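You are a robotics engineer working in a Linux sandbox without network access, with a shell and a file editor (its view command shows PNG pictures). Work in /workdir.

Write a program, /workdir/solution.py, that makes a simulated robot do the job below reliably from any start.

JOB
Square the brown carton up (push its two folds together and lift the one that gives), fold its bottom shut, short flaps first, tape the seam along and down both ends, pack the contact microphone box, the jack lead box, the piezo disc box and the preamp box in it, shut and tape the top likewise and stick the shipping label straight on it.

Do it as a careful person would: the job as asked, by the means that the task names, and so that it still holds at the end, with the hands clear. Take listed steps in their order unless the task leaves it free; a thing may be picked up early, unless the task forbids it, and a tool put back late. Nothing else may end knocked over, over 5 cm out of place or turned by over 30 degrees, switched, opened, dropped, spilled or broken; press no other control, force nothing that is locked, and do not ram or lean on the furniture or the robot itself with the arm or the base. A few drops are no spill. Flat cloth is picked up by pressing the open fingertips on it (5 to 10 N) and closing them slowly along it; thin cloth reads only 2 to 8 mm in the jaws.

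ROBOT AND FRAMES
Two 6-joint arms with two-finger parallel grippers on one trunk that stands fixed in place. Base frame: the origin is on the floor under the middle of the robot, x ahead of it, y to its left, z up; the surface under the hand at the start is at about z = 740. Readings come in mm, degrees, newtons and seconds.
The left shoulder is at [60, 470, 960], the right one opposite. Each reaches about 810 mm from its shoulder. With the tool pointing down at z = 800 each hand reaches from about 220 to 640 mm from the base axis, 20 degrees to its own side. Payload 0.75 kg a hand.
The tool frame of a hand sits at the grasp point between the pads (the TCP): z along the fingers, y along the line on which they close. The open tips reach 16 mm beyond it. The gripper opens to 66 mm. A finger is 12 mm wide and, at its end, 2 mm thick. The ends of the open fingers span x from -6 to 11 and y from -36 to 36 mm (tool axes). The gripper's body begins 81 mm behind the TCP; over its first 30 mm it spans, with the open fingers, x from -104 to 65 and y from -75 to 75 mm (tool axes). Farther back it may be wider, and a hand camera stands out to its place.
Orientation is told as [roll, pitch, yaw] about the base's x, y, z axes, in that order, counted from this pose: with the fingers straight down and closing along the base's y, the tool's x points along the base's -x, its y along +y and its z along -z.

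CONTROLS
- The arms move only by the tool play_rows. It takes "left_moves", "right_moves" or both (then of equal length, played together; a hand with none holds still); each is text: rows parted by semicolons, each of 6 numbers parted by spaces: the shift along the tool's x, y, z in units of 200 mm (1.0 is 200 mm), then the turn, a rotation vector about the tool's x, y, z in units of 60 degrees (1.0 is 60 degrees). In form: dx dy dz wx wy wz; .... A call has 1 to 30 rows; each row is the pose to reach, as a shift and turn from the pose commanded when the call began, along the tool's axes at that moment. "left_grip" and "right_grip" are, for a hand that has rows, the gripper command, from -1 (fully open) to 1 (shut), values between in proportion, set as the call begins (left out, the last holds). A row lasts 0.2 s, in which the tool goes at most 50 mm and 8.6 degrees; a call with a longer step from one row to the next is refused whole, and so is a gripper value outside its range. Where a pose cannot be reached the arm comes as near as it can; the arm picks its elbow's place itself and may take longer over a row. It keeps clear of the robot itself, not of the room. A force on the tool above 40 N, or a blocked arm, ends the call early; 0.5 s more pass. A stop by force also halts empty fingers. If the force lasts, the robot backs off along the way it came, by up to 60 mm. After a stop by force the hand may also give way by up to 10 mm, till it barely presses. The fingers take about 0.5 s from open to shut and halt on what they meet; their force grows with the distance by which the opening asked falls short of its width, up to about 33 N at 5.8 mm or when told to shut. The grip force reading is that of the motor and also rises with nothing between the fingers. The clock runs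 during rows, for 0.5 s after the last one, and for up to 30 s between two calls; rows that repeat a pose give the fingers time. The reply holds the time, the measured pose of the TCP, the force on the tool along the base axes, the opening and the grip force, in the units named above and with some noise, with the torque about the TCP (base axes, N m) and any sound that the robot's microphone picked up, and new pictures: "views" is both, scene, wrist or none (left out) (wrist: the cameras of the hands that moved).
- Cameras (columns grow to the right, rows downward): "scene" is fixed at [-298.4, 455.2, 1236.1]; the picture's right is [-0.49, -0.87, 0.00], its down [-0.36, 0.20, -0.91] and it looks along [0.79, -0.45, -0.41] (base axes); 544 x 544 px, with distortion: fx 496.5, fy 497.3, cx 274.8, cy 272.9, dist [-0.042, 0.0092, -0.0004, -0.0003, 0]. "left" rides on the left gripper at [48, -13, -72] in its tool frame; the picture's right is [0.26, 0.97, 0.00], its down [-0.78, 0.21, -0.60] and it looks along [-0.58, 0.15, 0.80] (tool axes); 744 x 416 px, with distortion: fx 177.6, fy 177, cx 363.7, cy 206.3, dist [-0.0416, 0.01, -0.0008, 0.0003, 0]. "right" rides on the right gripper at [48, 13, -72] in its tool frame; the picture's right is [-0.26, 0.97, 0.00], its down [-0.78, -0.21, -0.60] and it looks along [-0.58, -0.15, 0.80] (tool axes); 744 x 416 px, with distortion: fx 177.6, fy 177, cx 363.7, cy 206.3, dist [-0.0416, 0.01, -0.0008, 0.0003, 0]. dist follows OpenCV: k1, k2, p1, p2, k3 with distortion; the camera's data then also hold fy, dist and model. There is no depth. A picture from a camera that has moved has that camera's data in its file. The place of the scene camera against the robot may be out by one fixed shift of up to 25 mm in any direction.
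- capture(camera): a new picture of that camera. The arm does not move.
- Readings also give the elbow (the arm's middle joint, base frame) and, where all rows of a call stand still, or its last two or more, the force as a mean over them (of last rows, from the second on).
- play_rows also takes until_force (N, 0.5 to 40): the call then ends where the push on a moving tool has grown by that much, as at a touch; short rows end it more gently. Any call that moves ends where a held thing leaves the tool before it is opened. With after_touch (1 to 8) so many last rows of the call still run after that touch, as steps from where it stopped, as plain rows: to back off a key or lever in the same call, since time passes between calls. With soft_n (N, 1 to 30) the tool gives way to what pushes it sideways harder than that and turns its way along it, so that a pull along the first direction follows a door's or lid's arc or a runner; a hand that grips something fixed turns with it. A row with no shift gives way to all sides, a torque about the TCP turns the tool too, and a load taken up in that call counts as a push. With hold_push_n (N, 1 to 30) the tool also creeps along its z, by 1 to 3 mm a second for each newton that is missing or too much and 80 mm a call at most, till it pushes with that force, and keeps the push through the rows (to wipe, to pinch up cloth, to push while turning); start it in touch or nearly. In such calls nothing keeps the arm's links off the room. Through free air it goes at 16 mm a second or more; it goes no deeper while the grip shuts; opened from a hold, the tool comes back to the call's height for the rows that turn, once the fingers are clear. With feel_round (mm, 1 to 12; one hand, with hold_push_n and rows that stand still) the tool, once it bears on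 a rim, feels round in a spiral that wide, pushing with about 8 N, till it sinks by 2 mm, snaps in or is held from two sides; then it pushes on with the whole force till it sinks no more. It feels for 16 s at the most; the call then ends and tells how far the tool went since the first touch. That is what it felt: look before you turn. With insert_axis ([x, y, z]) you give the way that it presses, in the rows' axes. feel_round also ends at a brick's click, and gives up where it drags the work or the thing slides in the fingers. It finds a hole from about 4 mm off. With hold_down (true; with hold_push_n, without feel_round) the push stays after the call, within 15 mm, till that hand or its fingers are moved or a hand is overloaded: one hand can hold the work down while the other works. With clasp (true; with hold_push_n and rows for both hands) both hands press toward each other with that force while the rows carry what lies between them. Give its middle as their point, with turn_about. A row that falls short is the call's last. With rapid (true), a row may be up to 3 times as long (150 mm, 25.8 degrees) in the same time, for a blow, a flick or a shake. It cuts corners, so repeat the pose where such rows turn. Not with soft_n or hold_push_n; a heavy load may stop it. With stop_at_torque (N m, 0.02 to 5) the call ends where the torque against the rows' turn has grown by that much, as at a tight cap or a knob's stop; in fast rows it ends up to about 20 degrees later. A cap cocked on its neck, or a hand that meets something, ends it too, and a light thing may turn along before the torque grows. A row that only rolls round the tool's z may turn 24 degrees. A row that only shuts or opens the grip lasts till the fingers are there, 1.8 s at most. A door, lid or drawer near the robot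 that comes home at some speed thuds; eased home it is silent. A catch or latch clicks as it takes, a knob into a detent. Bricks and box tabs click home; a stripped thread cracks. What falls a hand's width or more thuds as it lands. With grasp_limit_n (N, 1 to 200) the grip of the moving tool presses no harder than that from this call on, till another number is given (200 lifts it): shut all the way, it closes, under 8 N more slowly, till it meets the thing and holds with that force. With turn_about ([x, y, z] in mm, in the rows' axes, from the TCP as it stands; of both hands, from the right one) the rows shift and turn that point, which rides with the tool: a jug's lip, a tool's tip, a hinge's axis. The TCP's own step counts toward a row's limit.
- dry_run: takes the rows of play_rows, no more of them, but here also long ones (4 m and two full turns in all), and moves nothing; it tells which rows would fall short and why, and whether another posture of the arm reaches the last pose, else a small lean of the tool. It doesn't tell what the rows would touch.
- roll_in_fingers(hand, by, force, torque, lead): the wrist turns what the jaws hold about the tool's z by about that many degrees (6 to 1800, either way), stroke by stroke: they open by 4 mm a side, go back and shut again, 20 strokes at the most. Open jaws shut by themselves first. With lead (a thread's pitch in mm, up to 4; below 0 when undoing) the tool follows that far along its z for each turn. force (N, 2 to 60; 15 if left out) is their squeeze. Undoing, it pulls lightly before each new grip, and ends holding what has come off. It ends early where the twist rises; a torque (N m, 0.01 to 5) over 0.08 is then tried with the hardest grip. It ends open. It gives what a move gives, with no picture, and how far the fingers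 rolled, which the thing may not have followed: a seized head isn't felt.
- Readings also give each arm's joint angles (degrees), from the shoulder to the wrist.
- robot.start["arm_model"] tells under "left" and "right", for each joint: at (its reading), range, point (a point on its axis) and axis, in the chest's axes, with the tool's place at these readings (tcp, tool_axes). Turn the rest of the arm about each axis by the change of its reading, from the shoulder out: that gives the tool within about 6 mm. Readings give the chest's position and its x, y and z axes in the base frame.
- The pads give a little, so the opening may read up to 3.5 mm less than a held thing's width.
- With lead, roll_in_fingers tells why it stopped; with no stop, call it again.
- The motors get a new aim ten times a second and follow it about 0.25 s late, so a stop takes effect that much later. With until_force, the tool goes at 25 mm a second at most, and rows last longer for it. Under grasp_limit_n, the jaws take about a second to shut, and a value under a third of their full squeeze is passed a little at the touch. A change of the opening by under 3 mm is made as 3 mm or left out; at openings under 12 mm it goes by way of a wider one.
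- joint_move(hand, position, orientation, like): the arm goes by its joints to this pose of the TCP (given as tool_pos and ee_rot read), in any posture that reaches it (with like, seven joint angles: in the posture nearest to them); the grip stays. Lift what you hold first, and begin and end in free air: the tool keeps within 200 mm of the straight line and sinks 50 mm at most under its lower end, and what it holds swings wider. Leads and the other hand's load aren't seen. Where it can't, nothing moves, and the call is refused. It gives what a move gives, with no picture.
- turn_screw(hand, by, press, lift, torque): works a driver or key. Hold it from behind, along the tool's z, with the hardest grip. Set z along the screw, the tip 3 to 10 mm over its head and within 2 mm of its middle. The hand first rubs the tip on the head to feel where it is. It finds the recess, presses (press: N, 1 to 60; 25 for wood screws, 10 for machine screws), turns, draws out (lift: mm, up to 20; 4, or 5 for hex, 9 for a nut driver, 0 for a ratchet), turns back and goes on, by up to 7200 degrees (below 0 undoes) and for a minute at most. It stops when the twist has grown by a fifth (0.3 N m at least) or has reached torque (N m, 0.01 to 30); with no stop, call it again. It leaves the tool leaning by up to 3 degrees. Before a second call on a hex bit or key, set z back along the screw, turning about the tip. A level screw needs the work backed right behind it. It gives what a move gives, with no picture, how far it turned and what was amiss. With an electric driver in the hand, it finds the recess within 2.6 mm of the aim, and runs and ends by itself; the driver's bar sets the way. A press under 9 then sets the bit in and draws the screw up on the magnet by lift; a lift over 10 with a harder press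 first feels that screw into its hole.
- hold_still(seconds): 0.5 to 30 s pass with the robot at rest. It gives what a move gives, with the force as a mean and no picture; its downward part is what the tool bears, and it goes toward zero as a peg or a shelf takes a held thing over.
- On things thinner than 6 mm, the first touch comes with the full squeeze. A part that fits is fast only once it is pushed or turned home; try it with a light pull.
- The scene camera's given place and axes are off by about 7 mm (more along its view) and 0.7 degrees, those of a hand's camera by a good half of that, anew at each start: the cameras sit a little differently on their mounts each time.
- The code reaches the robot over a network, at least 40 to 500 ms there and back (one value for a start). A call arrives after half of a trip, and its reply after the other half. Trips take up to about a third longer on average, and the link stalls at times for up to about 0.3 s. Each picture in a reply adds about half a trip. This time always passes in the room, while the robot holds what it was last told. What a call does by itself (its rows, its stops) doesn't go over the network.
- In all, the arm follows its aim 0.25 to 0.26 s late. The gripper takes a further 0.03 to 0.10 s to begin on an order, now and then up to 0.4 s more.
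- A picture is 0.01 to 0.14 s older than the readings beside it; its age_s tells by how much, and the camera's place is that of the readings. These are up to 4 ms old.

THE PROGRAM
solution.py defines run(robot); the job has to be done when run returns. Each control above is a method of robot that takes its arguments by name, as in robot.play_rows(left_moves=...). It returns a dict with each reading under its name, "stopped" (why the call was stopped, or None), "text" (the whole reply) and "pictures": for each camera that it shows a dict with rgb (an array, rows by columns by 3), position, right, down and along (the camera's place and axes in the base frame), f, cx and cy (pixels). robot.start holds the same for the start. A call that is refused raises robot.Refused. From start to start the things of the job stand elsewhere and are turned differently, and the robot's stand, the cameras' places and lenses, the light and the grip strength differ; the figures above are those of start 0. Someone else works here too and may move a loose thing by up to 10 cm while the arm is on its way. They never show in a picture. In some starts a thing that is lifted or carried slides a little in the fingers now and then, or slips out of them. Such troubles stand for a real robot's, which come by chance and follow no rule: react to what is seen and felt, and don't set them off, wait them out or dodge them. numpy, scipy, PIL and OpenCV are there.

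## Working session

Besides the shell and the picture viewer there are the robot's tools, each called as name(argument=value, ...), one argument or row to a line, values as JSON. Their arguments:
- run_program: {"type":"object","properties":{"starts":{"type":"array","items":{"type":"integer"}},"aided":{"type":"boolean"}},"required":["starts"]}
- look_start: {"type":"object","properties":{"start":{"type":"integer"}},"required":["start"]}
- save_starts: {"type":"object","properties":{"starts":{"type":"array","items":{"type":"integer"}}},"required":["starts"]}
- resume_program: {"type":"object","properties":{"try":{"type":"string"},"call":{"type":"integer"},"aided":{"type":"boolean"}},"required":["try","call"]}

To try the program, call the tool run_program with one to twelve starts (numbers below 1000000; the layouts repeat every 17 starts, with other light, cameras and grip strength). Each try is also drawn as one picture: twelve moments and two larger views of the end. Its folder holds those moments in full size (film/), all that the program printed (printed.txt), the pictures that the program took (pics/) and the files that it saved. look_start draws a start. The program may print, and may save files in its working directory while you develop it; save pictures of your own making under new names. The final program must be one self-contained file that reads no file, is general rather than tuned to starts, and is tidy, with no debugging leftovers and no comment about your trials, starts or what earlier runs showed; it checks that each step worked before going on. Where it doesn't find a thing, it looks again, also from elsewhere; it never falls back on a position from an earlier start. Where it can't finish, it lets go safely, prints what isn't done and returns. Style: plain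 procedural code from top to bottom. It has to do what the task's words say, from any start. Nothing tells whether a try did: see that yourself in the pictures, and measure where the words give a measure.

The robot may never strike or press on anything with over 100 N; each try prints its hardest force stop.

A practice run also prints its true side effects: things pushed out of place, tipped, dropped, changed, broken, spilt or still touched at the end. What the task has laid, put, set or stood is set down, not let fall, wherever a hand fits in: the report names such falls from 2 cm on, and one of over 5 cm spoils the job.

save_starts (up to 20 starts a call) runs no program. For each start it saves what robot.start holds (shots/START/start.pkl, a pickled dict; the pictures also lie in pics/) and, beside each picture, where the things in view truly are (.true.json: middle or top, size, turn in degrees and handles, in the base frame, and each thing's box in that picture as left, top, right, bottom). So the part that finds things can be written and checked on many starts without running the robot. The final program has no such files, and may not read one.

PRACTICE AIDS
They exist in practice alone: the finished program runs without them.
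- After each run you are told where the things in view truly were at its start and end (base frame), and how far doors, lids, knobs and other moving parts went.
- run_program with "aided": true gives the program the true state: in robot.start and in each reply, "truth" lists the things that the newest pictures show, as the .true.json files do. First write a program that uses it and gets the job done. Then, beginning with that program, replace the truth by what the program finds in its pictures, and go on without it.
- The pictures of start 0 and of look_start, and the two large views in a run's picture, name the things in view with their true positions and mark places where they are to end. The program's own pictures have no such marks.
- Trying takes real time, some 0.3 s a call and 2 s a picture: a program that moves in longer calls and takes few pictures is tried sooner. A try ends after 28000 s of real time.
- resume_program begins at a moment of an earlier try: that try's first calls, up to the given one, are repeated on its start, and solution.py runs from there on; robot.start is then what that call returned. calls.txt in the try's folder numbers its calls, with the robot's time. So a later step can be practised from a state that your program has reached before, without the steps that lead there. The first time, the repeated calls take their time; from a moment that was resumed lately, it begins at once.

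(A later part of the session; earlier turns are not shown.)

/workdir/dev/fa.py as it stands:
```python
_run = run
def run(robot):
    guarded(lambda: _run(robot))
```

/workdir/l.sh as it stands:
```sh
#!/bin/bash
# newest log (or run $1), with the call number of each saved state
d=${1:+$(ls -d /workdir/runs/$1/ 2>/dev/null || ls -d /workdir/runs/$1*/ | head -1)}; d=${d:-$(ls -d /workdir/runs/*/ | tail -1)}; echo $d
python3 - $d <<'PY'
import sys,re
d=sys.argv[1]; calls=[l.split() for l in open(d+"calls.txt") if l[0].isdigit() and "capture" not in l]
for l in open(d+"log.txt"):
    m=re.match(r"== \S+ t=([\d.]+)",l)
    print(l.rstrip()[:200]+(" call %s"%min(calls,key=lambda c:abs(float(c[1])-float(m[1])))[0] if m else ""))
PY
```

View /workdir/v/a.png

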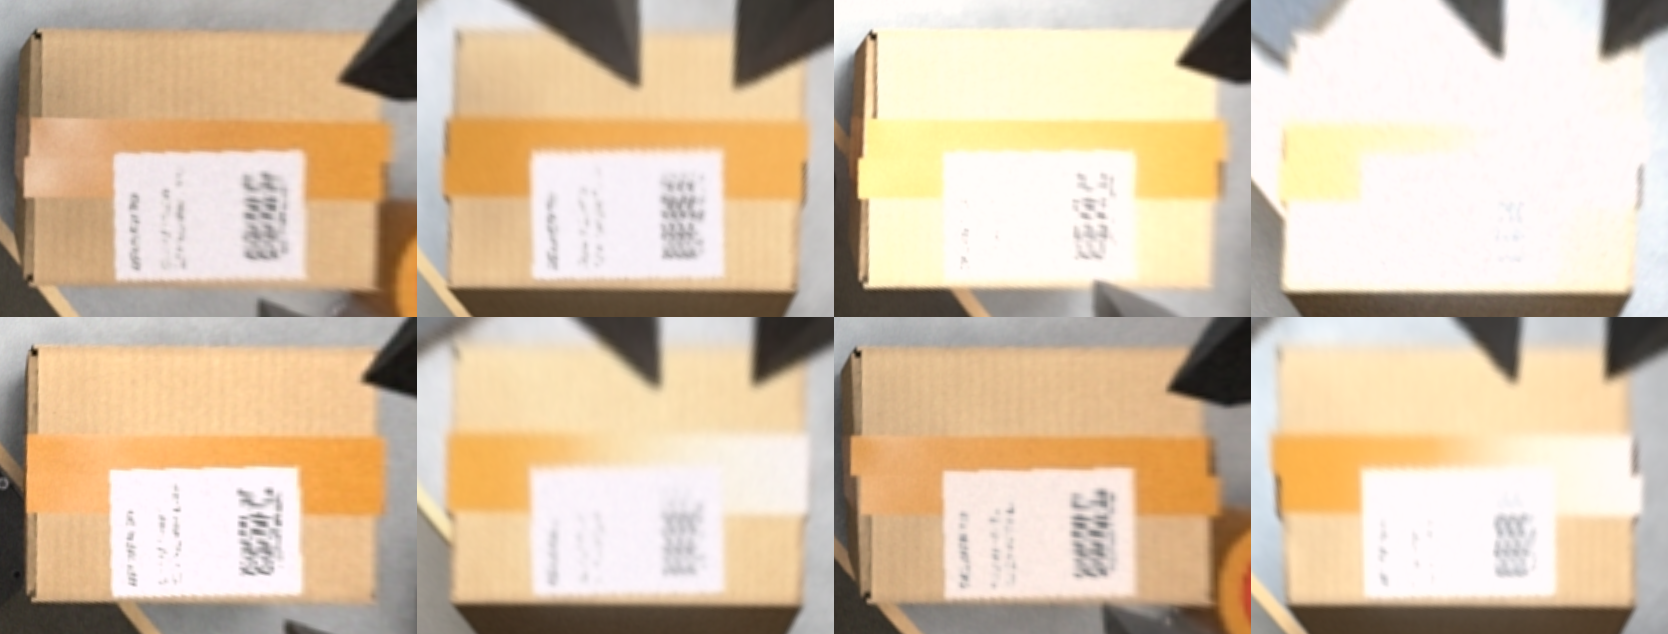

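View /workdir/v/m.png

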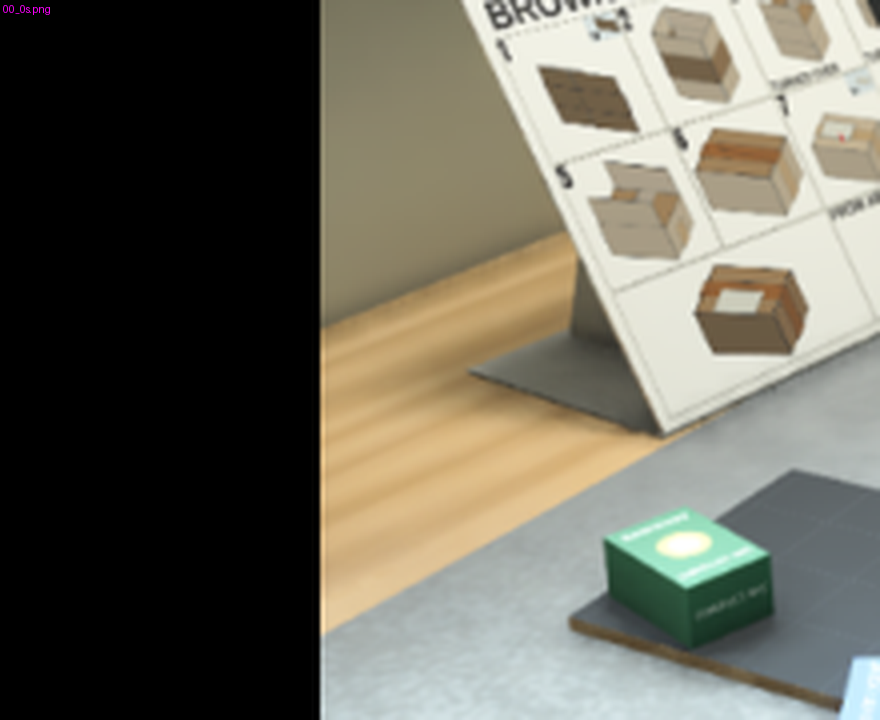

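```bash
cd /workdir && ./l.sh 105_start19 | grep -A8 "== s5" | cut -c1-330; echo; ./l.sh 105_start22 | awk '/== gun /{c=1} /== s5/{c=0} c' | grep -E "^cant|^ +(120|122|150|118|108) |^==|-120 -50|FAILED" | cut -c1-140; echo; ./l.sh 105_start18 | awk '/== s6/{c=1} /== s8/{c=0} c' | grep -v "room" | cut -c1-120
```

```text
== s5 t=539.2 call 290
  room l 14 preamp0 step 3/56 ball 5 at [320, 260, 831] | r 8 gun0 step 40/47 ball 11 at [475, -194, 819]
   !! 546.4 right hand out of reach, approached as far as the arm can: row 25 (row 25: the arm can't take that pose from this posture; short b
  see#88 carton 0.84 [383,-28,866] phi 144 th 91 90/92/90/92 || [386,-22,864] yaw -36 tilt 90 phi 144 th 92 b 91/97/90/93 t ?/-1/-0/1
clasp 3 t=561.7 | l [344,82,846] off [-1,-2,0] F [-7,14,4] w 66.0 | r [426,-142,846] off [5,-3,0] F [0,-13,2] w 66.0
up 2 t=564.0 | l [374,98,916] off [-3,-2,0] F [-3,8,-6] w 66.0 | r [427,-134,915] off [4,-3,-1] F [12,-6,-4] w 66.0
rolled -5 t=573.2 | l [382,101,973] off [0,0,1] F [-8,12,-1] w 66.0 | r [413,-128,972] off [-5,4,0] F [-7,-12,0] w 66.0
  see#91 carton 0.87 [377,-11,790] phi 80 th 88 -4/-2/-0/0 || [382,-6,790] yaw -99 tilt 90 phi 81 th 92 b ?/95/?/92 t 8/-1/-0/1
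== flipped t=593.7 call 309

== gun t=428.3 call 202
cant 0 grasp [  0.2  -1.8 -11.5] [157.3  35.   87.7]
  -120 -50 -40 read [-118,-3,-52] F [-18,10,-6] w 22.0 true [-122,1,-55] lean -37 tip -0 c [-1,1] L[-2,-2,0]
  -120 -50 -40 read [-115,-2,-49] F [-19,11,-6] w 22.4 true [-122,3,-57] lean -36 tip -0 c [0,1] L[-2,-2,0]
cant 0 grasp [  1.4  -1.8 -10.6] [158.6  35.   88.6]
   108  13  40 read [122,-3,-4] F [-6,-9,-6] w 21.7 true [118,-2,-1] lean 40 tip 1 c [0,4] L[0,2,-2] r
   118  -3  48 read [122,-1,-16] F [-8,-8,-5] w 21.7 true [119,2,-11] lean 48 tip -0 c [-1,7] L[1,1,-2]
   122  -8  53 read [121,-1,-22] F [-6,-8,-3] w 21.7 true [119,1,-18] lean 53 tip -0 c [-1,20] L[0,1,-1]
   120 -12  57 read [116,-2,-25] F [-2,-8,-4] w 22.8 true [123,-5,-30] lean 52 tip 0 c [4,11] L[0,1,0]
   120 -22  57 read [110,1,-24] F [8,0,-1] w 23.6 true [124,-9,-34] lean 52 tip 2 c [4,11] L[0,1,0]
   120 -32  57 read [104,3,-31] F [7,0,0] w 24.3 true [126,-13,-47] lean 50 tip 3 c [4,11] L[0,1,0]
   120 -41  57 read [99,1,-44] F [6,-1,-2] w 24.7 true [125,-20,-61] lean 48 tip 5 c [4,11] L[0,0,0]
   120 -50  57 read [95,2,-49] F [8,0,-1] w 25.1 true [128,-25,-68] lean 47 tip 6 c [4,11] L[0,0,0] snap
   120 -32  57 read [92,2,-40] F [9,2,-13] w 25.8 true [129,-25,-63] lean 43 tip 6 c [4,11] L[0,0,0]
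   120 -14  57 read [91,3,-17] F [10,4,-12] w 25.8 true [129,-25,-40] lean 43 tip 6 c [4,11] L[0,0,0]
   120 -23  57 read [92,5,-17] F [10,2,-2] w 25.8 true [129,-26,-41] lean 44 tip 6 c [4,11] L[0,0,0]
   120 -32  57 read [91,5,-20] F [9,0,2] w 25.8 true [128,-28,-45] lean 45 tip 6 c [4,11] L[0,1,0]
   120 -41  57 read [90,2,-36] F [8,0,2] w 25.8 true [128,-30,-59] lean 45 tip 7 c [4,11] L[0,1,0]
   120 -50  57 read [90,1,-50] F [8,-2,2] w 25.8 true [127,-31,-72] lean 45 tip 7 c [4,11] L[0,1,1]
   120 -50  46 read [106,-2,-56] F [9,12,-7] w 24.7 true [133,-27,-68] lean 36 tip 6 c [4,11] L[0,1,0]
   122 -50  36 read [112,-4,-55] F [9,10,-6] w 24.3 true [141,-27,-62] lean 27 tip 7 c [4,11] L[0,1,0]
   150 -40  32 read [156,-2,-40] F [-2,-1,-7] w 23.2 true [169,-7,-43] lean 26 tip 1 c [4,11] L[-1,1,0]
   150  39  15 read [156,1,35] F [2,3,-8] w 22.4 true [160,10,33] lean 13 tip -3 c [4,11] L[0,1,0]
== taped t=545.0 call 298
== shut+ t=599.0 call 321
== gun+ t=620.2 call 332
cant 0 grasp [  0.3  -1.8 -12.3] [156.   35.   89.1]
  -120 -50 -40 read [-116,-3,-50] F [-15,9,-6] w 22.0 true [-120,1,-55] lean -37 tip -0 c [1,1] L[-2,-3,0]
  -120 -50 -40 read [-116,-2,-50] F [-18,11,-6] w 22.0 true [-121,1,-57] lean -36 tip 0 c [1,1] L[-2,-4,1]
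  -120 -50 -40 read [-113,-1,-49] F [-18,10,-6] w 22.4 true [-121,3,-59] lean -35 tip 0 c [0,1] L[-2,-3,0]
cant 0 grasp [  2.   -1.8 -11.4] [158.1  35.1  89.4]
   108  13  40 read [118,-1,-1] F [-6,-7,-6] w 21.7 true [116,-4,2] lean 40 tip 1 c [2,4] L[-1,2,0] r
   118  -3  48 read [124,0,-17] F [-7,-10,-6] w 21.7 true [121,-2,-13] lean 48 tip 1 c [2,4] L[-1,2,0]
   122  -8  53 read [123,2,-21] F [-6,-10,-4] w 21.7 true [122,-2,-17] lean 53 tip 0 c [2,4] L[0,1,0]
   120 -12  57 read [110,2,-23] F [-3,-9,-4] w 22.8 true [116,-4,-27] lean 53 tip 0 c [-3,-1] L[0,1,0] r
   120 -22  57 read [107,2,-28] F [8,1,-1] w 22.8 true [117,-5,-33] lean 54 tip 1 c [-4,0] L[-1,1,0]
   120 -32  57 read [105,0,-39] F [12,7,-4] w 23.2 true [117,-9,-47] lean 54 tip 3 c [-4,0] L[0,1,0] r
   120 -41  57 read [105,1,-44] F [13,8,-4] w 23.2 true [116,-10,-52] lean 54 tip 3 c [-4,0] L[0,0,0]
   120 -50  57 read [104,2,-50] F [11,6,-4] w 23.2 true [117,-9,-57] lean 53 tip 2 c [-4,0] L[0,0,0]
   120 -50  46 read [104,2,-40] F [10,12,-6] w 23.2 true [119,-9,-46] lean 42 tip 2 c [-4,0] L[0,0,0]
   122 -50  36 read [107,0,-47] F [9,12,-5] w 23.2 true [122,-11,-51] lean 32 tip 3 c [-4,0] L[0,0,0]
   150 -40  32 read [154,0,-35] F [-4,-4,-6] w 23.2 true [170,-9,-37] lean 26 tip 2 c [-4,0] L[-1,0,0]
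   150  39  15 read [153,2,36] F [2,3,-9] w 22.4 true [161,5,37] lean 12 tip -1 c [-4,0] L[-1,0,0] snap
== taped+ t=726.8 call 419
== shut++ t=777.7 call 441
== gun++ t=801.4 call 454
cant 0 grasp [ -1.2   0.1 -10.4] [156.7  32.9  88.9]
  -120 -50 -40 read [-117,-4,-51] F [-18,12,-7] w 22.0 true [-122,3,-54] lean -38 tip -1 c [-1,2] L[-2,-2,0] r
cant 0 grasp [-0.2  0.1 -9.9] [158.3  32.9  88.4]
   108  13  40 read [118,1,0] F [-7,-9,-6] w 21.7 true [119,-1,3] lean 39 tip 1 c [-2,0] L[0,1,0]
   118  -3  48 read [117,4,-10] F [-8,-9,-5] w 21.7 true [118,1,-7] lean 47 tip 0 c [-2,0] L[1,1,0]
   122  -8  53 read [117,4,-17] F [-6,-9,-5] w 21.7 true [118,3,-14] lean 52 tip -0 c [-2,0] L[1,1,0]
   120 -12  57 read [107,4,-19] F [-3,-11,-4] w 22.4 true [115,-3,-23] lean 53 tip 0 c [-5,-2] L[1,1,0] r
   120 -22  57 read [102,2,-32] F [8,3,-4] w 23.2 true [115,-11,-40] lean 54 tip 3 c [-5,-2] L[1,1,0]
   120 -32  57 read [101,0,-40] F [14,11,-5] w 23.2 true [116,-12,-47] lean 53 tip 3 c [-5,-2] L[1,1,0] r
   120 -41  57 read [101,1,-42] F [14,8,-4] w 23.2 true [116,-13,-51] lean 52 tip 3 c [-5,-2] L[1,1,0]
   120 -50  57 read [101,3,-49] F [13,8,-4] w 23.2 true [116,-11,-57] lean 51 tip 3 c [-5,-2] L[1,1,0]
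   120 -50  46 read [101,3,-38] F [10,12,-5] w 23.2 true [117,-11,-44] lean 40 tip 2 c [-5,-2] L[1,1,0] snap
   122 -50  36 read [105,-1,-46] F [8,11,-5] w 23.2 true [121,-12,-50] lean 31 tip 3 c [-5,-2] L[1,1,0]
   150 -40  32 read [157,0,-34] F [-2,-4,-7] w 22.8 true [170,-8,-34] lean 25 tip 1 c [-5,-2] L[0,1,0]
   150  39  15 read [153,1,34] F [3,3,-7] w 22.0 true [158,10,35] lean 13 tip -2 c [-5,-2] L[1,1,-1]
== taped++ t=896.8 call 530

== s6 t=672.9 call 318
  see#91 contac 0.92 [587,397,768] phi -62 tilt 8 || err [-2, -6, 2] yaw 2 tilt 10
  grasp score 9
  see#93 contac 0.92 [589,396,766] phi -64 tilt 10 || err [0, -7, 0] yaw 0 tilt 10
held t=701.9 | l [589,402,777] off [1,0,1] F [-5,1,3] w 50.5
  see#95 contac 0.42* [-0,1,-1] phi -0 tilt 15 || err [-4, -3, -2] yaw 40 tilt 15
  see#97 carton 0.86 [379,-41,792] phi 140 th 90 -54/-0/-52/-1 || [382,-36,790] yaw -40 tilt 90 th 90 b 90/90/90/? t -52
put t=724.7 | l [395,-13,783] off [-1,0,-1] F [-6,10,2] w 50.5
  see#99 contac 0.55 [403,-12,764] phi -39 tilt 3 || err [-3, -3, -1] yaw 0 tilt 0
== con t=731.3 call 348
  see#101 jack l 0.88 [508,254,767] phi -7 tilt 1 || err [-2, -6, 2] yaw -1 tilt 0
  grasp score 11
  see#103 jack l 0.93 [507,255,767] phi -7 tilt 2 || err [-3, -5, 2] yaw -1 tilt 0
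held t=751.0 | l [506,255,776] off [2,-1,0] F [-4,1,2] w 0.0
  see#105 jack l 0.93* [526,320,767] phi -7 tilt 2 || err [-2, -6, 2] yaw -0 tilt 0
  grasp score 11
  see#107 jack l 0.93 [526,320,767] phi -8 tilt 2 || err [-2, -6, 2] yaw -1 tilt 0
held t=773.1 | l [524,321,775] off [2,0,-1] F [-6,2,3] w 49.0
  see#109 jack l 0.83* [1,1,-0] phi 0 tilt 14 || err [-4, -3, 0] yaw 40 tilt 13
  see#111 carton 0.89 [379,-40,792] phi 139 th 90 -55/-1/-52/-1 || [383,-36,790] yaw -40 tilt 90 th 90 b 90/90/90/? t -5
put t=791.9 | l [353,-62,781] off [0,0,0] F [-7,10,2] w 49.0
  see#113 jack l 0.77 [354,-69,763] phi -39 tilt 5 || err [-5, -2, 0] yaw -0 tilt 0
== jac t=798.9 call 384
  see#115 piezo  0.92 [627,245,761] phi -40 tilt 9 || err [-2, -6, 1] yaw -0 tilt 9
  grasp score 8
  see#117 piezo  0.92 [628,244,761] phi -41 tilt 10 || err [-1, -7, 1] yaw -1 tilt 9
held t=829.0 | l [624,246,769] off [0,-1,-2] F [4,0,4] w 46.5
  see#119 piezo  0.35* [-1,0,1] phi 0 tilt 15 || err [-5, -2, -1] yaw -50 tilt 16
  see#121 carton 0.89 [377,-41,792] phi 140 th 90 -54/-2/-52/-1 || [380,-38,790] yaw -40 tilt 90 phi 140 th 90 b 90/90/9
put t=853.2 | l [396,-14,817] off [0,1,-1] F [-3,4,2] w 46.5
  see#123 piezo  0.66 [404,-10,794] phi 49 tilt 5 || err [2, 4, -3] yaw 0 tilt 0
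== pie t=859.5 call 411
  see#125 preamp 0.92 [355,362,771] phi -72 tilt 1 || err [-3, -3, 5] yaw 0 tilt 0
  grasp score 9
  see#127 preamp 0.91 [357,362,768] phi -73 tilt 4 || err [-1, -3, 2] yaw -1 tilt 0
held t=880.8 | l [355,365,778] off [-2,0,-1] F [0,1,5] w 45.0
   !! 884.1 stopped in row 6 (left hand): the held thing left the tool; the commanded pose is now the measured one
  see#129 preamp 0.92 [354,361,769] phi -74 tilt 1 || err [-2, -5, 3] yaw 1 tilt 0
  grasp score 9
  see#131 preamp 0.86 [355,363,767] phi -75 tilt 4 || err [-1, -3, 1] yaw -0 tilt 0
held t=909.8 | l [350,367,776] off [-4,1,-1] F [-2,1,3] w 45.3
  see#133 preamp 0.64* [3,1,1] phi 1 tilt 12 || err [-5, -4, -2] yaw -51 tilt 13
  see#135 carton 0.89 [377,-41,792] phi 140 th 90 -54/-2/-52/-1 || [380,-38,790] yaw -40 tilt 90 phi 140 th 90 b 90/90/?
put t=938.3 | l [352,-62,809] off [-3,1,-2] F [-8,12,1] w 45.0
  see#137 preamp 0.83 [351,-73,791] phi -129 tilt 3 || err [-5, -7, -5] yaw -1 tilt 0
== pre t=945.6 call 455
  see#140 carton 0.92 [376,-41,791] phi 140 th 90 -54/-0/-52/-0 || [380,-38,790] yaw -40 tilt 90 phi 140 th 90 b 90/90/?
== s7 t=953.7 call 460
  see#143 carton 0.87 [376,-41,791] phi 140 th 90 -54/-1/-51/1 || [380,-38,790] yaw -40 tilt 90 phi 140 th 90 b ?/90/?/9
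   !! 975.3 stopped in row 2 (right hand): the held thing left the tool; the commanded pose is now the measured one
creased t=977.0 | l [296,24,818] off [-1,-1,0] F [-3,4,-3] w 20.1 | r [461,-111,826] off [6,-3,8] F [13,7,-5] w 18.3
  see#146 carton 0.89 [382,-40,791] phi 141 th 90 -53/88/-51/89 || [386,-36,790] yaw -39 tilt 90 phi 141 th 90 b ?/90/90
  see#149 carton 0.81 [382,-38,791] phi 141 th 90 -53/89/-50/89 || [386,-36,790] yaw -39 tilt 90 phi 141 th 90 b 90/90/?
   !! 1020.1 stopped in row 3 (left hand): the held thing left the tool; the commanded pose is now the measured one
creased t=1021.4 | l [301,23,817] off [-2,-1,-1] F [-3,3,3] w 15.2 | r [468,-112,819] off [7,-8,1] F [18,9,-4] w 17.4
  see#152 carton 0.87 [380,-40,791] phi 140 th 90 -53/93/-52/92 || [384,-36,790] yaw -40 tilt 90 phi 140 th 90 b 90/90/9
```

```bash
cd /workdir; ls; cat mk.sh; cat fa.py; wc src/*; diff -r src src_bak_105 && echo same
```

```text
__pycache__
dev
l.sh
mk.sh
old
pics
r.sh
runs
s.sh
shots
solution.py
src
src_bak_105
src_bak_ctx10
src_bak_ctx11
src_bak_ctx12
src_bak_ctx7
src_bak_ctx9
st.sh
start0
v
#!/bin/bash
# dev build: ./mk.sh [extra dev files]; the numbered src files, dbg.py, then the extras
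cd /workdir/src && cat [1-9]*.py dbg.py $(for f in "$@"; do echo ../dev/$f; done) > ../solution.py && python3 -m py_compile ../solution.py
   126    375   2589 src/1base.py
   280   1528  11128 src/2arm.py
    98    711   4640 src/3shapes.py
   155   1060   7386 src/4route.py
   229   1612  12408 src/5see.py
   229   1404  10325 src/6find.py
   269   2051  13341 src/7carton.py
   235   1473  10322 src/8tape.py
   172   1256   8204 src/90pack.py
    94    592   4070 src/91label.py
   204    700   6481 src/92run.py
   209   1555  11558 src/dbg.py
  2300  14317 102452 total
samecat: fa.py: No such file or directory
```

```bash
cd /workdir; cat src/1base.py src/2arm.py src/3shapes.py
```

```text
"""Square up, tape, pack, shut and label the brown carton with two arms.

Lengths are in mm, angles in degrees and forces in N, in the robot's base frame. A pose is (position, axes).
"""
import re

import cv2
import numpy as np
from scipy.spatial import ConvexHull
from scipy.spatial.transform import Rotation, Slerp

HANDS = ("left", "right")
SIDE = {"left": 1.0, "right": -1.0}
TABLE = 740.0
S = {}
WORLD = {}


class Failed(Exception):
    """A step did not work."""


class Dropped(Failed):
    """A thing has slipped out of the hand."""


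# ---------------------------------------------------------------- geometry

def V(*a):
    return np.array(a, float)


EX, EY, EZ = np.eye(3)
ZERO = np.zeros(3)


def sind(a):
    return np.sin(np.radians(a))


def cosd(a):
    return np.cos(np.radians(a))


def norm(v):
    return float(np.linalg.norm(v))


def unit(v):
    return v / norm(v)


def wrap(a, period=360):
    return (a + period / 2) % period - period / 2


def heading(a):
    return V(cosd(a), sind(a), 0)


def bearing(v):
    return np.degrees(np.arctan2(v[1], v[0]))


def level(p, z=0.0):
    return V(p[0], p[1], z)


def spin(vector):
    return Rotation.from_rotvec(vector, degrees=True).as_matrix()


def about_z(a):
    c, s = cosd(a), sind(a)
    return np.array([[c, -s, 0], [s, c, 0], [0, 0, 1]])


def about_y(a):
    c, s = cosd(a), sind(a)
    return np.array([[c, 0, s], [0, 1, 0], [-s, 0, c]])


def frame(z, x_hint):
    z = unit(z)
    x = unit(x_hint - z * (x_hint @ z))
    return np.column_stack([x, np.cross(z, x), z])


def angle_between(A, B):
    return np.degrees(np.arccos(np.clip((np.trace(A.T @ B) - 1) / 2, -1, 1)))


def shifted(pose, by):
    return pose[0] + by, pose[1]


def tip(p, R):
    """The tool pose that puts the fingertips at p."""
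    return p - 16 * R[:, 2], R


def between(keys, n):
    """n even steps from each row of keys to the next."""
    keys = np.array(keys, float)
    return [a + (b - a) * t for a, b in zip(keys, keys[1:]) for t in np.arange(1, n + 1) / n]


def steps(a, b, mm, deg):
    return max(1, int(np.ceil(max(norm(b[0] - a[0]) / mm, angle_between(a[1], b[1]) / deg))))


def line(a, b, shares):
    turns = Slerp([0, 1], Rotation.from_matrix([a[1], b[1]]))(shares).as_matrix()
    return [(a[0] + (b[0] - a[0]) * t, R) for t, R in zip(shares, turns)]


def evenly(n):
    return np.arange(1, n + 1) / n


def eased(n):
    """Shares of a way of n steps, with a gentle start and end."""
    speeds = np.r_[0.4, np.ones(max(n - 1, 1)), 0.5, 0.2]
    return np.minimum(np.cumsum(speeds) / speeds.sum(), 1)


# ---------------------------------------------------------------- the arms

UPPER, FORE, HAND, BEND = 305.9, 300.0, 199.8, 11.31
LIMITS = np.array([[-170, 170], [-100, 68], [18, 174], [-170, 170], [-101, 122], [-169, 169]])
FRICTION = V(0.15, 0.34, 0.35, 0.17, 0.08, 0.18)
FRICTION_PER_NM = V(0, 0.06, 0, 0, 0.65, 0)
SAG_PER_NM = V(0, 0.168, 0.11, 0.62, 0.3, 0)
STIFFNESS = V(1.25, 4.0, 3.4, 1.3, 1.0, 0.3)
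DOWNWARD = np.diag([-1.0, 1.0, -1.0])


def other(h):
    return HANDS[h == "left"]


def shoulder(h):
    return V(60, 470 * SIDE[h], 960)


def chain(h, q):
    """Elbow, wrist, TCP and tool axes for six joint angles."""
    s = -SIDE[h]
    A = about_z(s * q[0])
    elbow = shoulder(h) + UPPER * A @ V(sind(q[1] + BEND), 0, cosd(q[1] + BEND))
    B = A @ about_y(q[1] + q[2])
    wrist = elbow + FORE * B[:, 2]
    R = B @ about_z(s * q[3]) @ about_y(q[4]) @ about_z(s * q[5])
    return elbow, wrist, wrist + HAND * R[:, 2], R


def fk(h, q):
    return chain(h, q)[2:]


def allowed(h, q):
    motors = q - S["offset"][h]
    return bool(np.all(motors > LIMITS[:, 0]) and np.all(motors < LIMITS[:, 1]))


def branches(h, pose):
    """The joint angles for a pose with the wrist bent either way; none if it is out of reach."""
    p, R = pose
    w, s = p - HAND * R[:, 2] - shoulder(h), -SIDE[h]
    c = (w @ w - UPPER ** 2 - FORE ** 2) / (2 * UPPER * FORE)
    if abs(c) > 1:
        return []
    e = np.degrees(np.arccos(c))
    a = bearing((w[2], norm(w[:2]))) - bearing((UPPER + FORE * c, FORE * sind(e)))
    M = (about_z(bearing(w)) @ about_y(a + e)).T @ R
    q = V(s * bearing(w), a - BEND, e + BEND, s * bearing(M[:, 2]),
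          np.degrees(np.arccos(np.clip(M[2, 2], -1, 1))), s * bearing((-M[2, 0], M[2, 1])))
    return [q, wrap(q * V(1, 1, 1, 1, -1, 1) + V(0, 0, 0, 180, 0, 180))]


def ik(h, pose, near):
    """The allowed joint angles for a pose that lie next to `near`, or None."""
    q = min((near + wrap(b - near) for b in branches(h, pose)), key=lambda b: np.abs(b - near).sum(), default=None)
    return q if q is not None and allowed(h, q) else None


def follow(h, path, q):
    """Joint angles along a path of poses, from q on; None if the arm cannot follow it."""
    plan = []
    for pose in path:
        q = ik(h, pose, q)
        if q is None:
            return None
        plan.append(q)
    return plan


def trace(h, poses):
    """Joint angles along straight moves through the poses, in the handiest posture that serves them all, or None."""
    path = poses[:1] + [pose for a, b in zip(poses, poses[1:]) for pose in line(a, b, evenly(steps(a, b, 25, 8)))]
    plans = filter(None, [follow(h, path, q) for q in branches(h, poses[0])])
    return min(plans, key=lambda plan: np.abs(plan[0] - S["q"][h]).sum() + 2 * abs(plan[0][3]), default=None)


def slack(h, poses):
    """How far the joints keep from their limits, and the wrist from being straight, along the poses."""
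    plan = np.array(trace(h, poses) or [np.full(6, 999)])
    return min((plan - S["offset"][h] - LIMITS[:, 0]).min(), (LIMITS[:, 1] - plan + S["offset"][h]).min(), np.abs(plan[:, 4]).min())


def posture(h, poses):
    return (trace(h, poses) or [None])[0]


def lead(h, q):
    """By how much the command has to run ahead of the soft joints, for friction, weight, load and push."""
    def work(angles):
        elbow, wrist, p, R = chain(h, angles)
        weight = 9.1 * elbow[2] + 11 * wrist[2] + 7.4 * R[2] @ V(-12, 0, 85)
        load, middle = S["load"][h]
        return V(weight, load * (p + R @ middle)[2] + S["push"][h] @ (p + R @ S["contact"][h]))

    own, outer = (np.array([work(q + d) for d in np.eye(6) * 0.01]) - work(q)).T / 1000 / np.radians(0.01)
    friction = FRICTION + FRICTION_PER_NM * np.abs(own)
    return friction * S["way"][h] + SAG_PER_NM * own + outer / STIFFNESS + S["trim"][h]


def motors(h):
    return np.array(S["last"][h + "_joint angles"], float)[[0, 1, 3, 4, 5, 6]]


def reading(h):
    turns = Rotation.from_euler("xyz", S["last"][h + "_ee_rot"], degrees=True)
    return np.array(S["last"][h + "_tool_pos"], float), turns.as_matrix() @ DOWNWARD


def where(h):
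    """The tool's pose, corrected by the calibrated joint offsets."""
    return fk(h, motors(h) + S["offset"][h])


def aim(h):
    return fk(h, S["q"][h])


def opening(h):
    return S["last"][h + "_grip_width"]


def resync(h):
    """Take the measured pose as the commanded one, as the robot does after a stop."""
    S["command"][h], S["q"][h] = reading(h), motors(h) + S["offset"][h]
    S["way"][h], S["trim"][h], S["push"][h] = np.zeros(6), np.zeros(6), ZERO
    S["anchored"][h] = False


def anchor(h):
    """In free air: command the pose outright, so that the relative rows start from a known one."""
    resync(h)
    try:
        S["last"] = S["robot"].joint_move(hand=h, position=list(S["last"][h + "_tool_pos"]),
                                          orientation=list(S["last"][h + "_ee_rot"]),
                                          like=list(S["last"][h + "_joint angles"]))
        S["anchored"][h] = True
    except S["robot"].Refused:
        pass


def begin(robot):
    S.clear()
    WORLD.clear()
    S.update(robot=robot, last=robot.start, heard="", command={}, q={}, way={}, trim={}, push={}, anchored={},
             seat={}, cast={}, blind=[], props=[], contact={}, load={}, holding={}, held={}, grasp={}, origin={},
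             offset={h: np.zeros(6) for h in HANDS}, mount={c: np.zeros(6) for c in HANDS + ("scene",)})
    for h in HANDS:
        empty(h)
        resync(h)


def drive(plans, grips=None, push=None, pace=48, **options):
    """Play plans of joint angles (equal in length), with friction, load and the pushes wanted at each step fed forward.

    A stretched arm goes slowly, since its friction then reads as a great force. Tells whether the plans ran to their end.
    """
    poses, parts = {h: [S["command"][h]] for h in plans}, 1
    for h, plan in plans.items():
        angles = np.array([S["q"][h], *plan])
        for q, forces in zip(plan, push or [S["push"]] * len(plan)):
            S["way"][h] = np.clip(S["way"][h] + (q - S["q"][h]) / 0.15, -1, 1)
            S["q"][h], S["push"][h] = q, forces[h]
            poses[h].append(fk(h, q - S["offset"][h] + lead(h, q)))
        slow = np.abs(np.diff(angles[:, 1:3], axis=0)).max(axis=1) / np.interp(angles[1:, 2], (52, 100), (1, 8.1))
        parts = np.maximum(parts, np.maximum(np.ceil(slow), [steps(a, b, pace, 8.3) for a, b in zip(poses[h], poses[h][1:])])).astype(int)
    rows = {h: [row for a, b, n in zip(path, path[1:], parts) for row in line(a, b, evenly(n))]
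            for h, path in poses.items()}
    options.update({h + "_grip": float(np.clip(1 - width / 33, -1, 1)) for h, width in (grips or {}).items()})
    return send(rows, options)


def send(rows, options):
    """Send the commanded poses in calls of up to 30 rows, and go on where a flap's sliding off a pad has ended a call."""
    count = len(next(iter(rows.values())))
    for part in np.array_split(np.arange(count), np.ceil(count / 30)):
        for h in rows:
            p0, R0 = S["command"][h]
            moves = [np.r_[R0.T @ (p - p0) / 200, Rotation.from_matrix(R0.T @ R).as_rotvec(degrees=True) / 60]
                     for p, R in rows[h][part[0]:part[-1] + 1]]
            options[h + "_moves"] = ";".join(" ".join("%.5f" % v for v in move) for move in moves)
            S["command"][h] = rows[h][part[-1]]
        reply = S["last"] = S["robot"].play_rows(**options)
        S["heard"] += " ".join(text for text in reply["text"].splitlines() if text.startswith("heard"))
        after_call(rows)  #dbg
        slid = re.search(r"row (\d+) \((\w+) hand\): the held thing left", reply["text"])
        if not (slid or reply["stopped"] or re.search("measured one|out of reach", reply["text"])):
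            continue
        harmless = slid and not S["holding"][slid[2]]
        for h in rows:
            S["command"][h] = reading(h)
            if not harmless:
                resync(h)
        if (slid or reply["stopped"]) and len(rows) == 1:
            keep_pushing(other(*rows))
        if harmless:
            at = part[int(slid[1]) - 1]
            n = max(steps(S["command"][h], rows[h][at], 15, 4) for h in rows)
            return send({h: line(S["command"][h], rows[h][at], evenly(n)) + rows[h][at + 1:] for h in rows}, options)
        if slid:
            raise Dropped("the %s has slipped out of the hand" % S["holding"][slid[2]])
        return False
    return True


def keep_pushing(h):
    """A stop of one hand makes the other one slacken too. Give that its push back."""
    if S["push"][h].any():
        S["command"][h] = reading(h)
        stay([h])
    else:
        resync(h)


def play(paths, grips=None, **options):
    """Run paths of tool poses, equal in length."""
    plans = {h: follow(h, path, S["q"][h]) for h, path in paths.items()}
    for h, plan in plans.items():
        if plan is None:
            raise Failed("the %s arm cannot reach %s" % (h, np.round(paths[h][-1][0])))
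    return drive(plans, grips, pace=30, **options)


def go(goals, mm=20, grips=None, **options):
    """Straight moves of one or both hands, by about so many mm a row."""
    shares = eased(max(steps(aim(h), goal, mm, 6) for h, goal in goals.items()))
    return play({h: line(aim(h), goal, shares) for h, goal in goals.items()}, grips, **options)


def stay(hands, rows=3, grips=None, **options):
    return drive({h: [S["q"][h]] * rows for h in hands}, grips, **options)


def grip(hands, width, rows=3, **options):
    return stay(hands, rows, {h: width for h in hands}, **options)


def settle(hands, within=1.5):
    """In free air: trim the commands till the tools stand where they were aimed. Tells whether nothing stopped them."""
    for _ in range(3):
        off = [h for h in hands if norm(where(h)[0] - aim(h)[0]) > within]
        if not off:
            break
        for h in off:
            error = np.clip(S["q"][h] - S["offset"][h] - motors(h), -2, 2)
            S["trim"][h] = S["trim"][h] + 0.8 * error
            S["way"][h] = np.where(error * S["way"][h] < -0.15, 0, S["way"][h])
        if not stay(off, 2):
            return False
    return True


def correct(h, normal):
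    """In contact: trim the command by the error that is left, but for its part along the normal."""
    p, R = aim(h)
    q = ik(h, (p - normal * (normal @ lag(h)), R), S["q"][h])
    if q is not None:
        S["trim"][h] = S["trim"][h] + 0.7 * np.clip(q - S["offset"][h] - motors(h), -3, 3)


def relax(h):
    """Keep the hand's push, but aim it where it stands, so that it drags nothing aside."""
    q = ik(h, shifted(aim(h), -level(lag(h))), S["q"][h])
    S["q"][h], S["way"][h], S["trim"][h] = S["q"][h] if q is None else q, np.zeros(6), np.zeros(6)
    stay([h])


def touch_point(h):
    """Where the fingertips are, or the working end of what they hold."""
    p, R = where(h)
    return p + R @ S["contact"][h]


def lag(h):
    """The way from there to where they were aimed."""
    p, R = aim(h)
    return p + R @ S["contact"][h] - touch_point(h)


# ---------------------------------------------------------------- shapes of things

def solid(corners):
    """A convex body: its faces' planes, which of them are broad enough to show, and points along its edges."""
    corners = np.array(corners, float)
    hull, marks = ConvexHull(corners), []
    faces, numbers = np.unique(hull.equations.round(5), axis=0, return_inverse=True)
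    for a, triangle, neighbours in zip(numbers.ravel(), hull.simplices, hull.neighbors):
        for k, b in enumerate(numbers.ravel()[neighbours]):
            start, end = corners[np.delete(triangle, k)]
            if a < b and norm(end - start) > 5:
                shares = np.linspace(0, 1, 2 * int(norm(end - start) // 9 + 1) + 1)[1::2]
                marks += [(start + t * (end - start), unit(end - start), (a, b)) for t in shares]
    points, ways, pairs = map(np.array, zip(*marks))
    depths = np.ptp(corners @ faces[:, :3].T, axis=0)
    return dict(normals=faces[:, :3], reach=-faces[:, 3], broad=(depths < 4) | (depths.min() > 4),
                points=points, ways=ways, faces=pairs)


def block(x, y, z):
    return solid([(a * x, b * y, c * z) for a in (-0.5, 0.5) for b in (-0.5, 0.5) for c in (-0.5, 0.5)])


def drum(radius, height):
    return solid([radius * heading(a) + b * height * EZ for a in range(0, 360, 15) for b in (-0.5, 0.5)])


LONG, SHORT, DEEP, FLAP, CARD = 210.0, 150.0, 96.0, 76.0, 3.5
WALLS = (block(LONG, CARD, DEEP), block(SHORT, CARD, DEEP - 8))
FLAPS = (block(LONG - 4, CARD, FLAP), block(SHORT - 4, CARD, FLAP))
BOXES = {"contact microphone box": (78, 52, 36), "jack lead box": (84, 50, 32),
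         "piezo disc box": (62, 48, 28), "preamp box": (66, 46, 34)}
BOX_SHAPES = {name: block(*size) for name, size in BOXES.items()}
ROLL, HANDLE, ROLLER = drum(54.5, 48), block(128, 22, 30), V(186.5, -33, 0)
LABEL = block(114, 76, 0.2)
LEAFLET = solid([(x, y, z) for x, z in ((235, 0), (400, 270), (560, 270), (560, 0)) for y in (-250, 230)])
FINGER = [solid([(x, y, z) for xs, ys, z in ends for x in xs for y in ys]) for ends in (
    (((-2, 9), (0, 2), 16), ((-20, 20), (3, 22), -35)), (((-20, 26), (3, 26), -40), ((-24, 34), (4, 28), -66)))]


def finger_parts(pose, width):
    p, R = pose
    return [(shape, p + s * width / 2 * R[:, 1], R * V(1, s, 1)) for s in (-1, 1) for shape in FINGER]


def flaps(end, *angles):
    return {"%s%d" % (end, i): angle for i, angle in enumerate(angles)}


def carton_parts(c):
    """The carton's panels. Its sides count back, left, front, right; flaps are shut at 90 and open at 0."""
    R = about_z(c["phi"]) @ spin(EX * (c["tilt"] - 90))
    z = c["z"] if c["tilt"] else TABLE + CARD + SHORT / 2 * sind(c["theta"])
    middle, a, b = V(c["x"], c["y"], z), LONG / 2 * EX, SHORT / 2 * heading(c["theta"])
    parts = []
    for i, (to_wall, along) in enumerate(((-b, a), (a, b), (b, -a), (-a, -b))):
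        along = unit(along)
        out = np.cross(along, EZ)
        wall = to_wall + CARD / 2 * out
        parts.append((WALLS[i % 2], middle + R @ wall, R @ np.column_stack([along, -out, EZ])))
        for up, angle in ((EZ, c["upper%d" % i]), (-EZ, c["lower%d" % i])):
            way = up * cosd(angle) - out * sind(angle)
            hinge = wall + up * (DEEP / 2 - 4 * (i % 2))
            parts.append((FLAPS[i % 2], middle + R @ (hinge + FLAP / 2 * way),
                          R @ np.column_stack([along, np.cross(way, along), way])))
    return parts


def pose_of(thing):
    p, R = thing.get("base", (ZERO, np.eye(3)))
    return p + R @ V(thing["x"], thing["y"], thing["z"]), R @ about_z(thing["phi"]) @ spin(V(thing["roll"], thing["pitch"], 0))


def parts_of(name, thing):
    """The solids that make up a thing, each as (shape, position, axes)."""
    if name == "carton":
        return carton_parts(thing)
    p, R = pose_of(thing)
    if name == "gun":
        return [(ROLL, p + R @ V(81, 27, 0), R), (HANDLE, p + R @ V(-44, 0, 0), R)]
    return [(LABEL if name == "label" else BOX_SHAPES[name], p, R)]


def planes(parts):
    """The faces of all the parts as normals and offsets, and where each part's faces begin."""
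    normals = [shape["normals"] @ R.T for shape, p, R in parts]
    offsets = [shape["reach"] + n @ p for (shape, p, R), n in zip(parts, normals)]
    return np.vstack(normals), np.concatenate(offsets), np.cumsum([0] + [len(n) for n in normals[:-1]])


def edge_points(parts):
    return np.vstack([p + shape["points"] @ R.T for shape, p, R in parts])


def distance_between(ours, theirs):
    return min(gaps(np.c_[edge_points(a), edge_points(a)[:, 0] * 0], planes(b)).min() for a, b in ((ours, theirs), (theirs, ours)))
```

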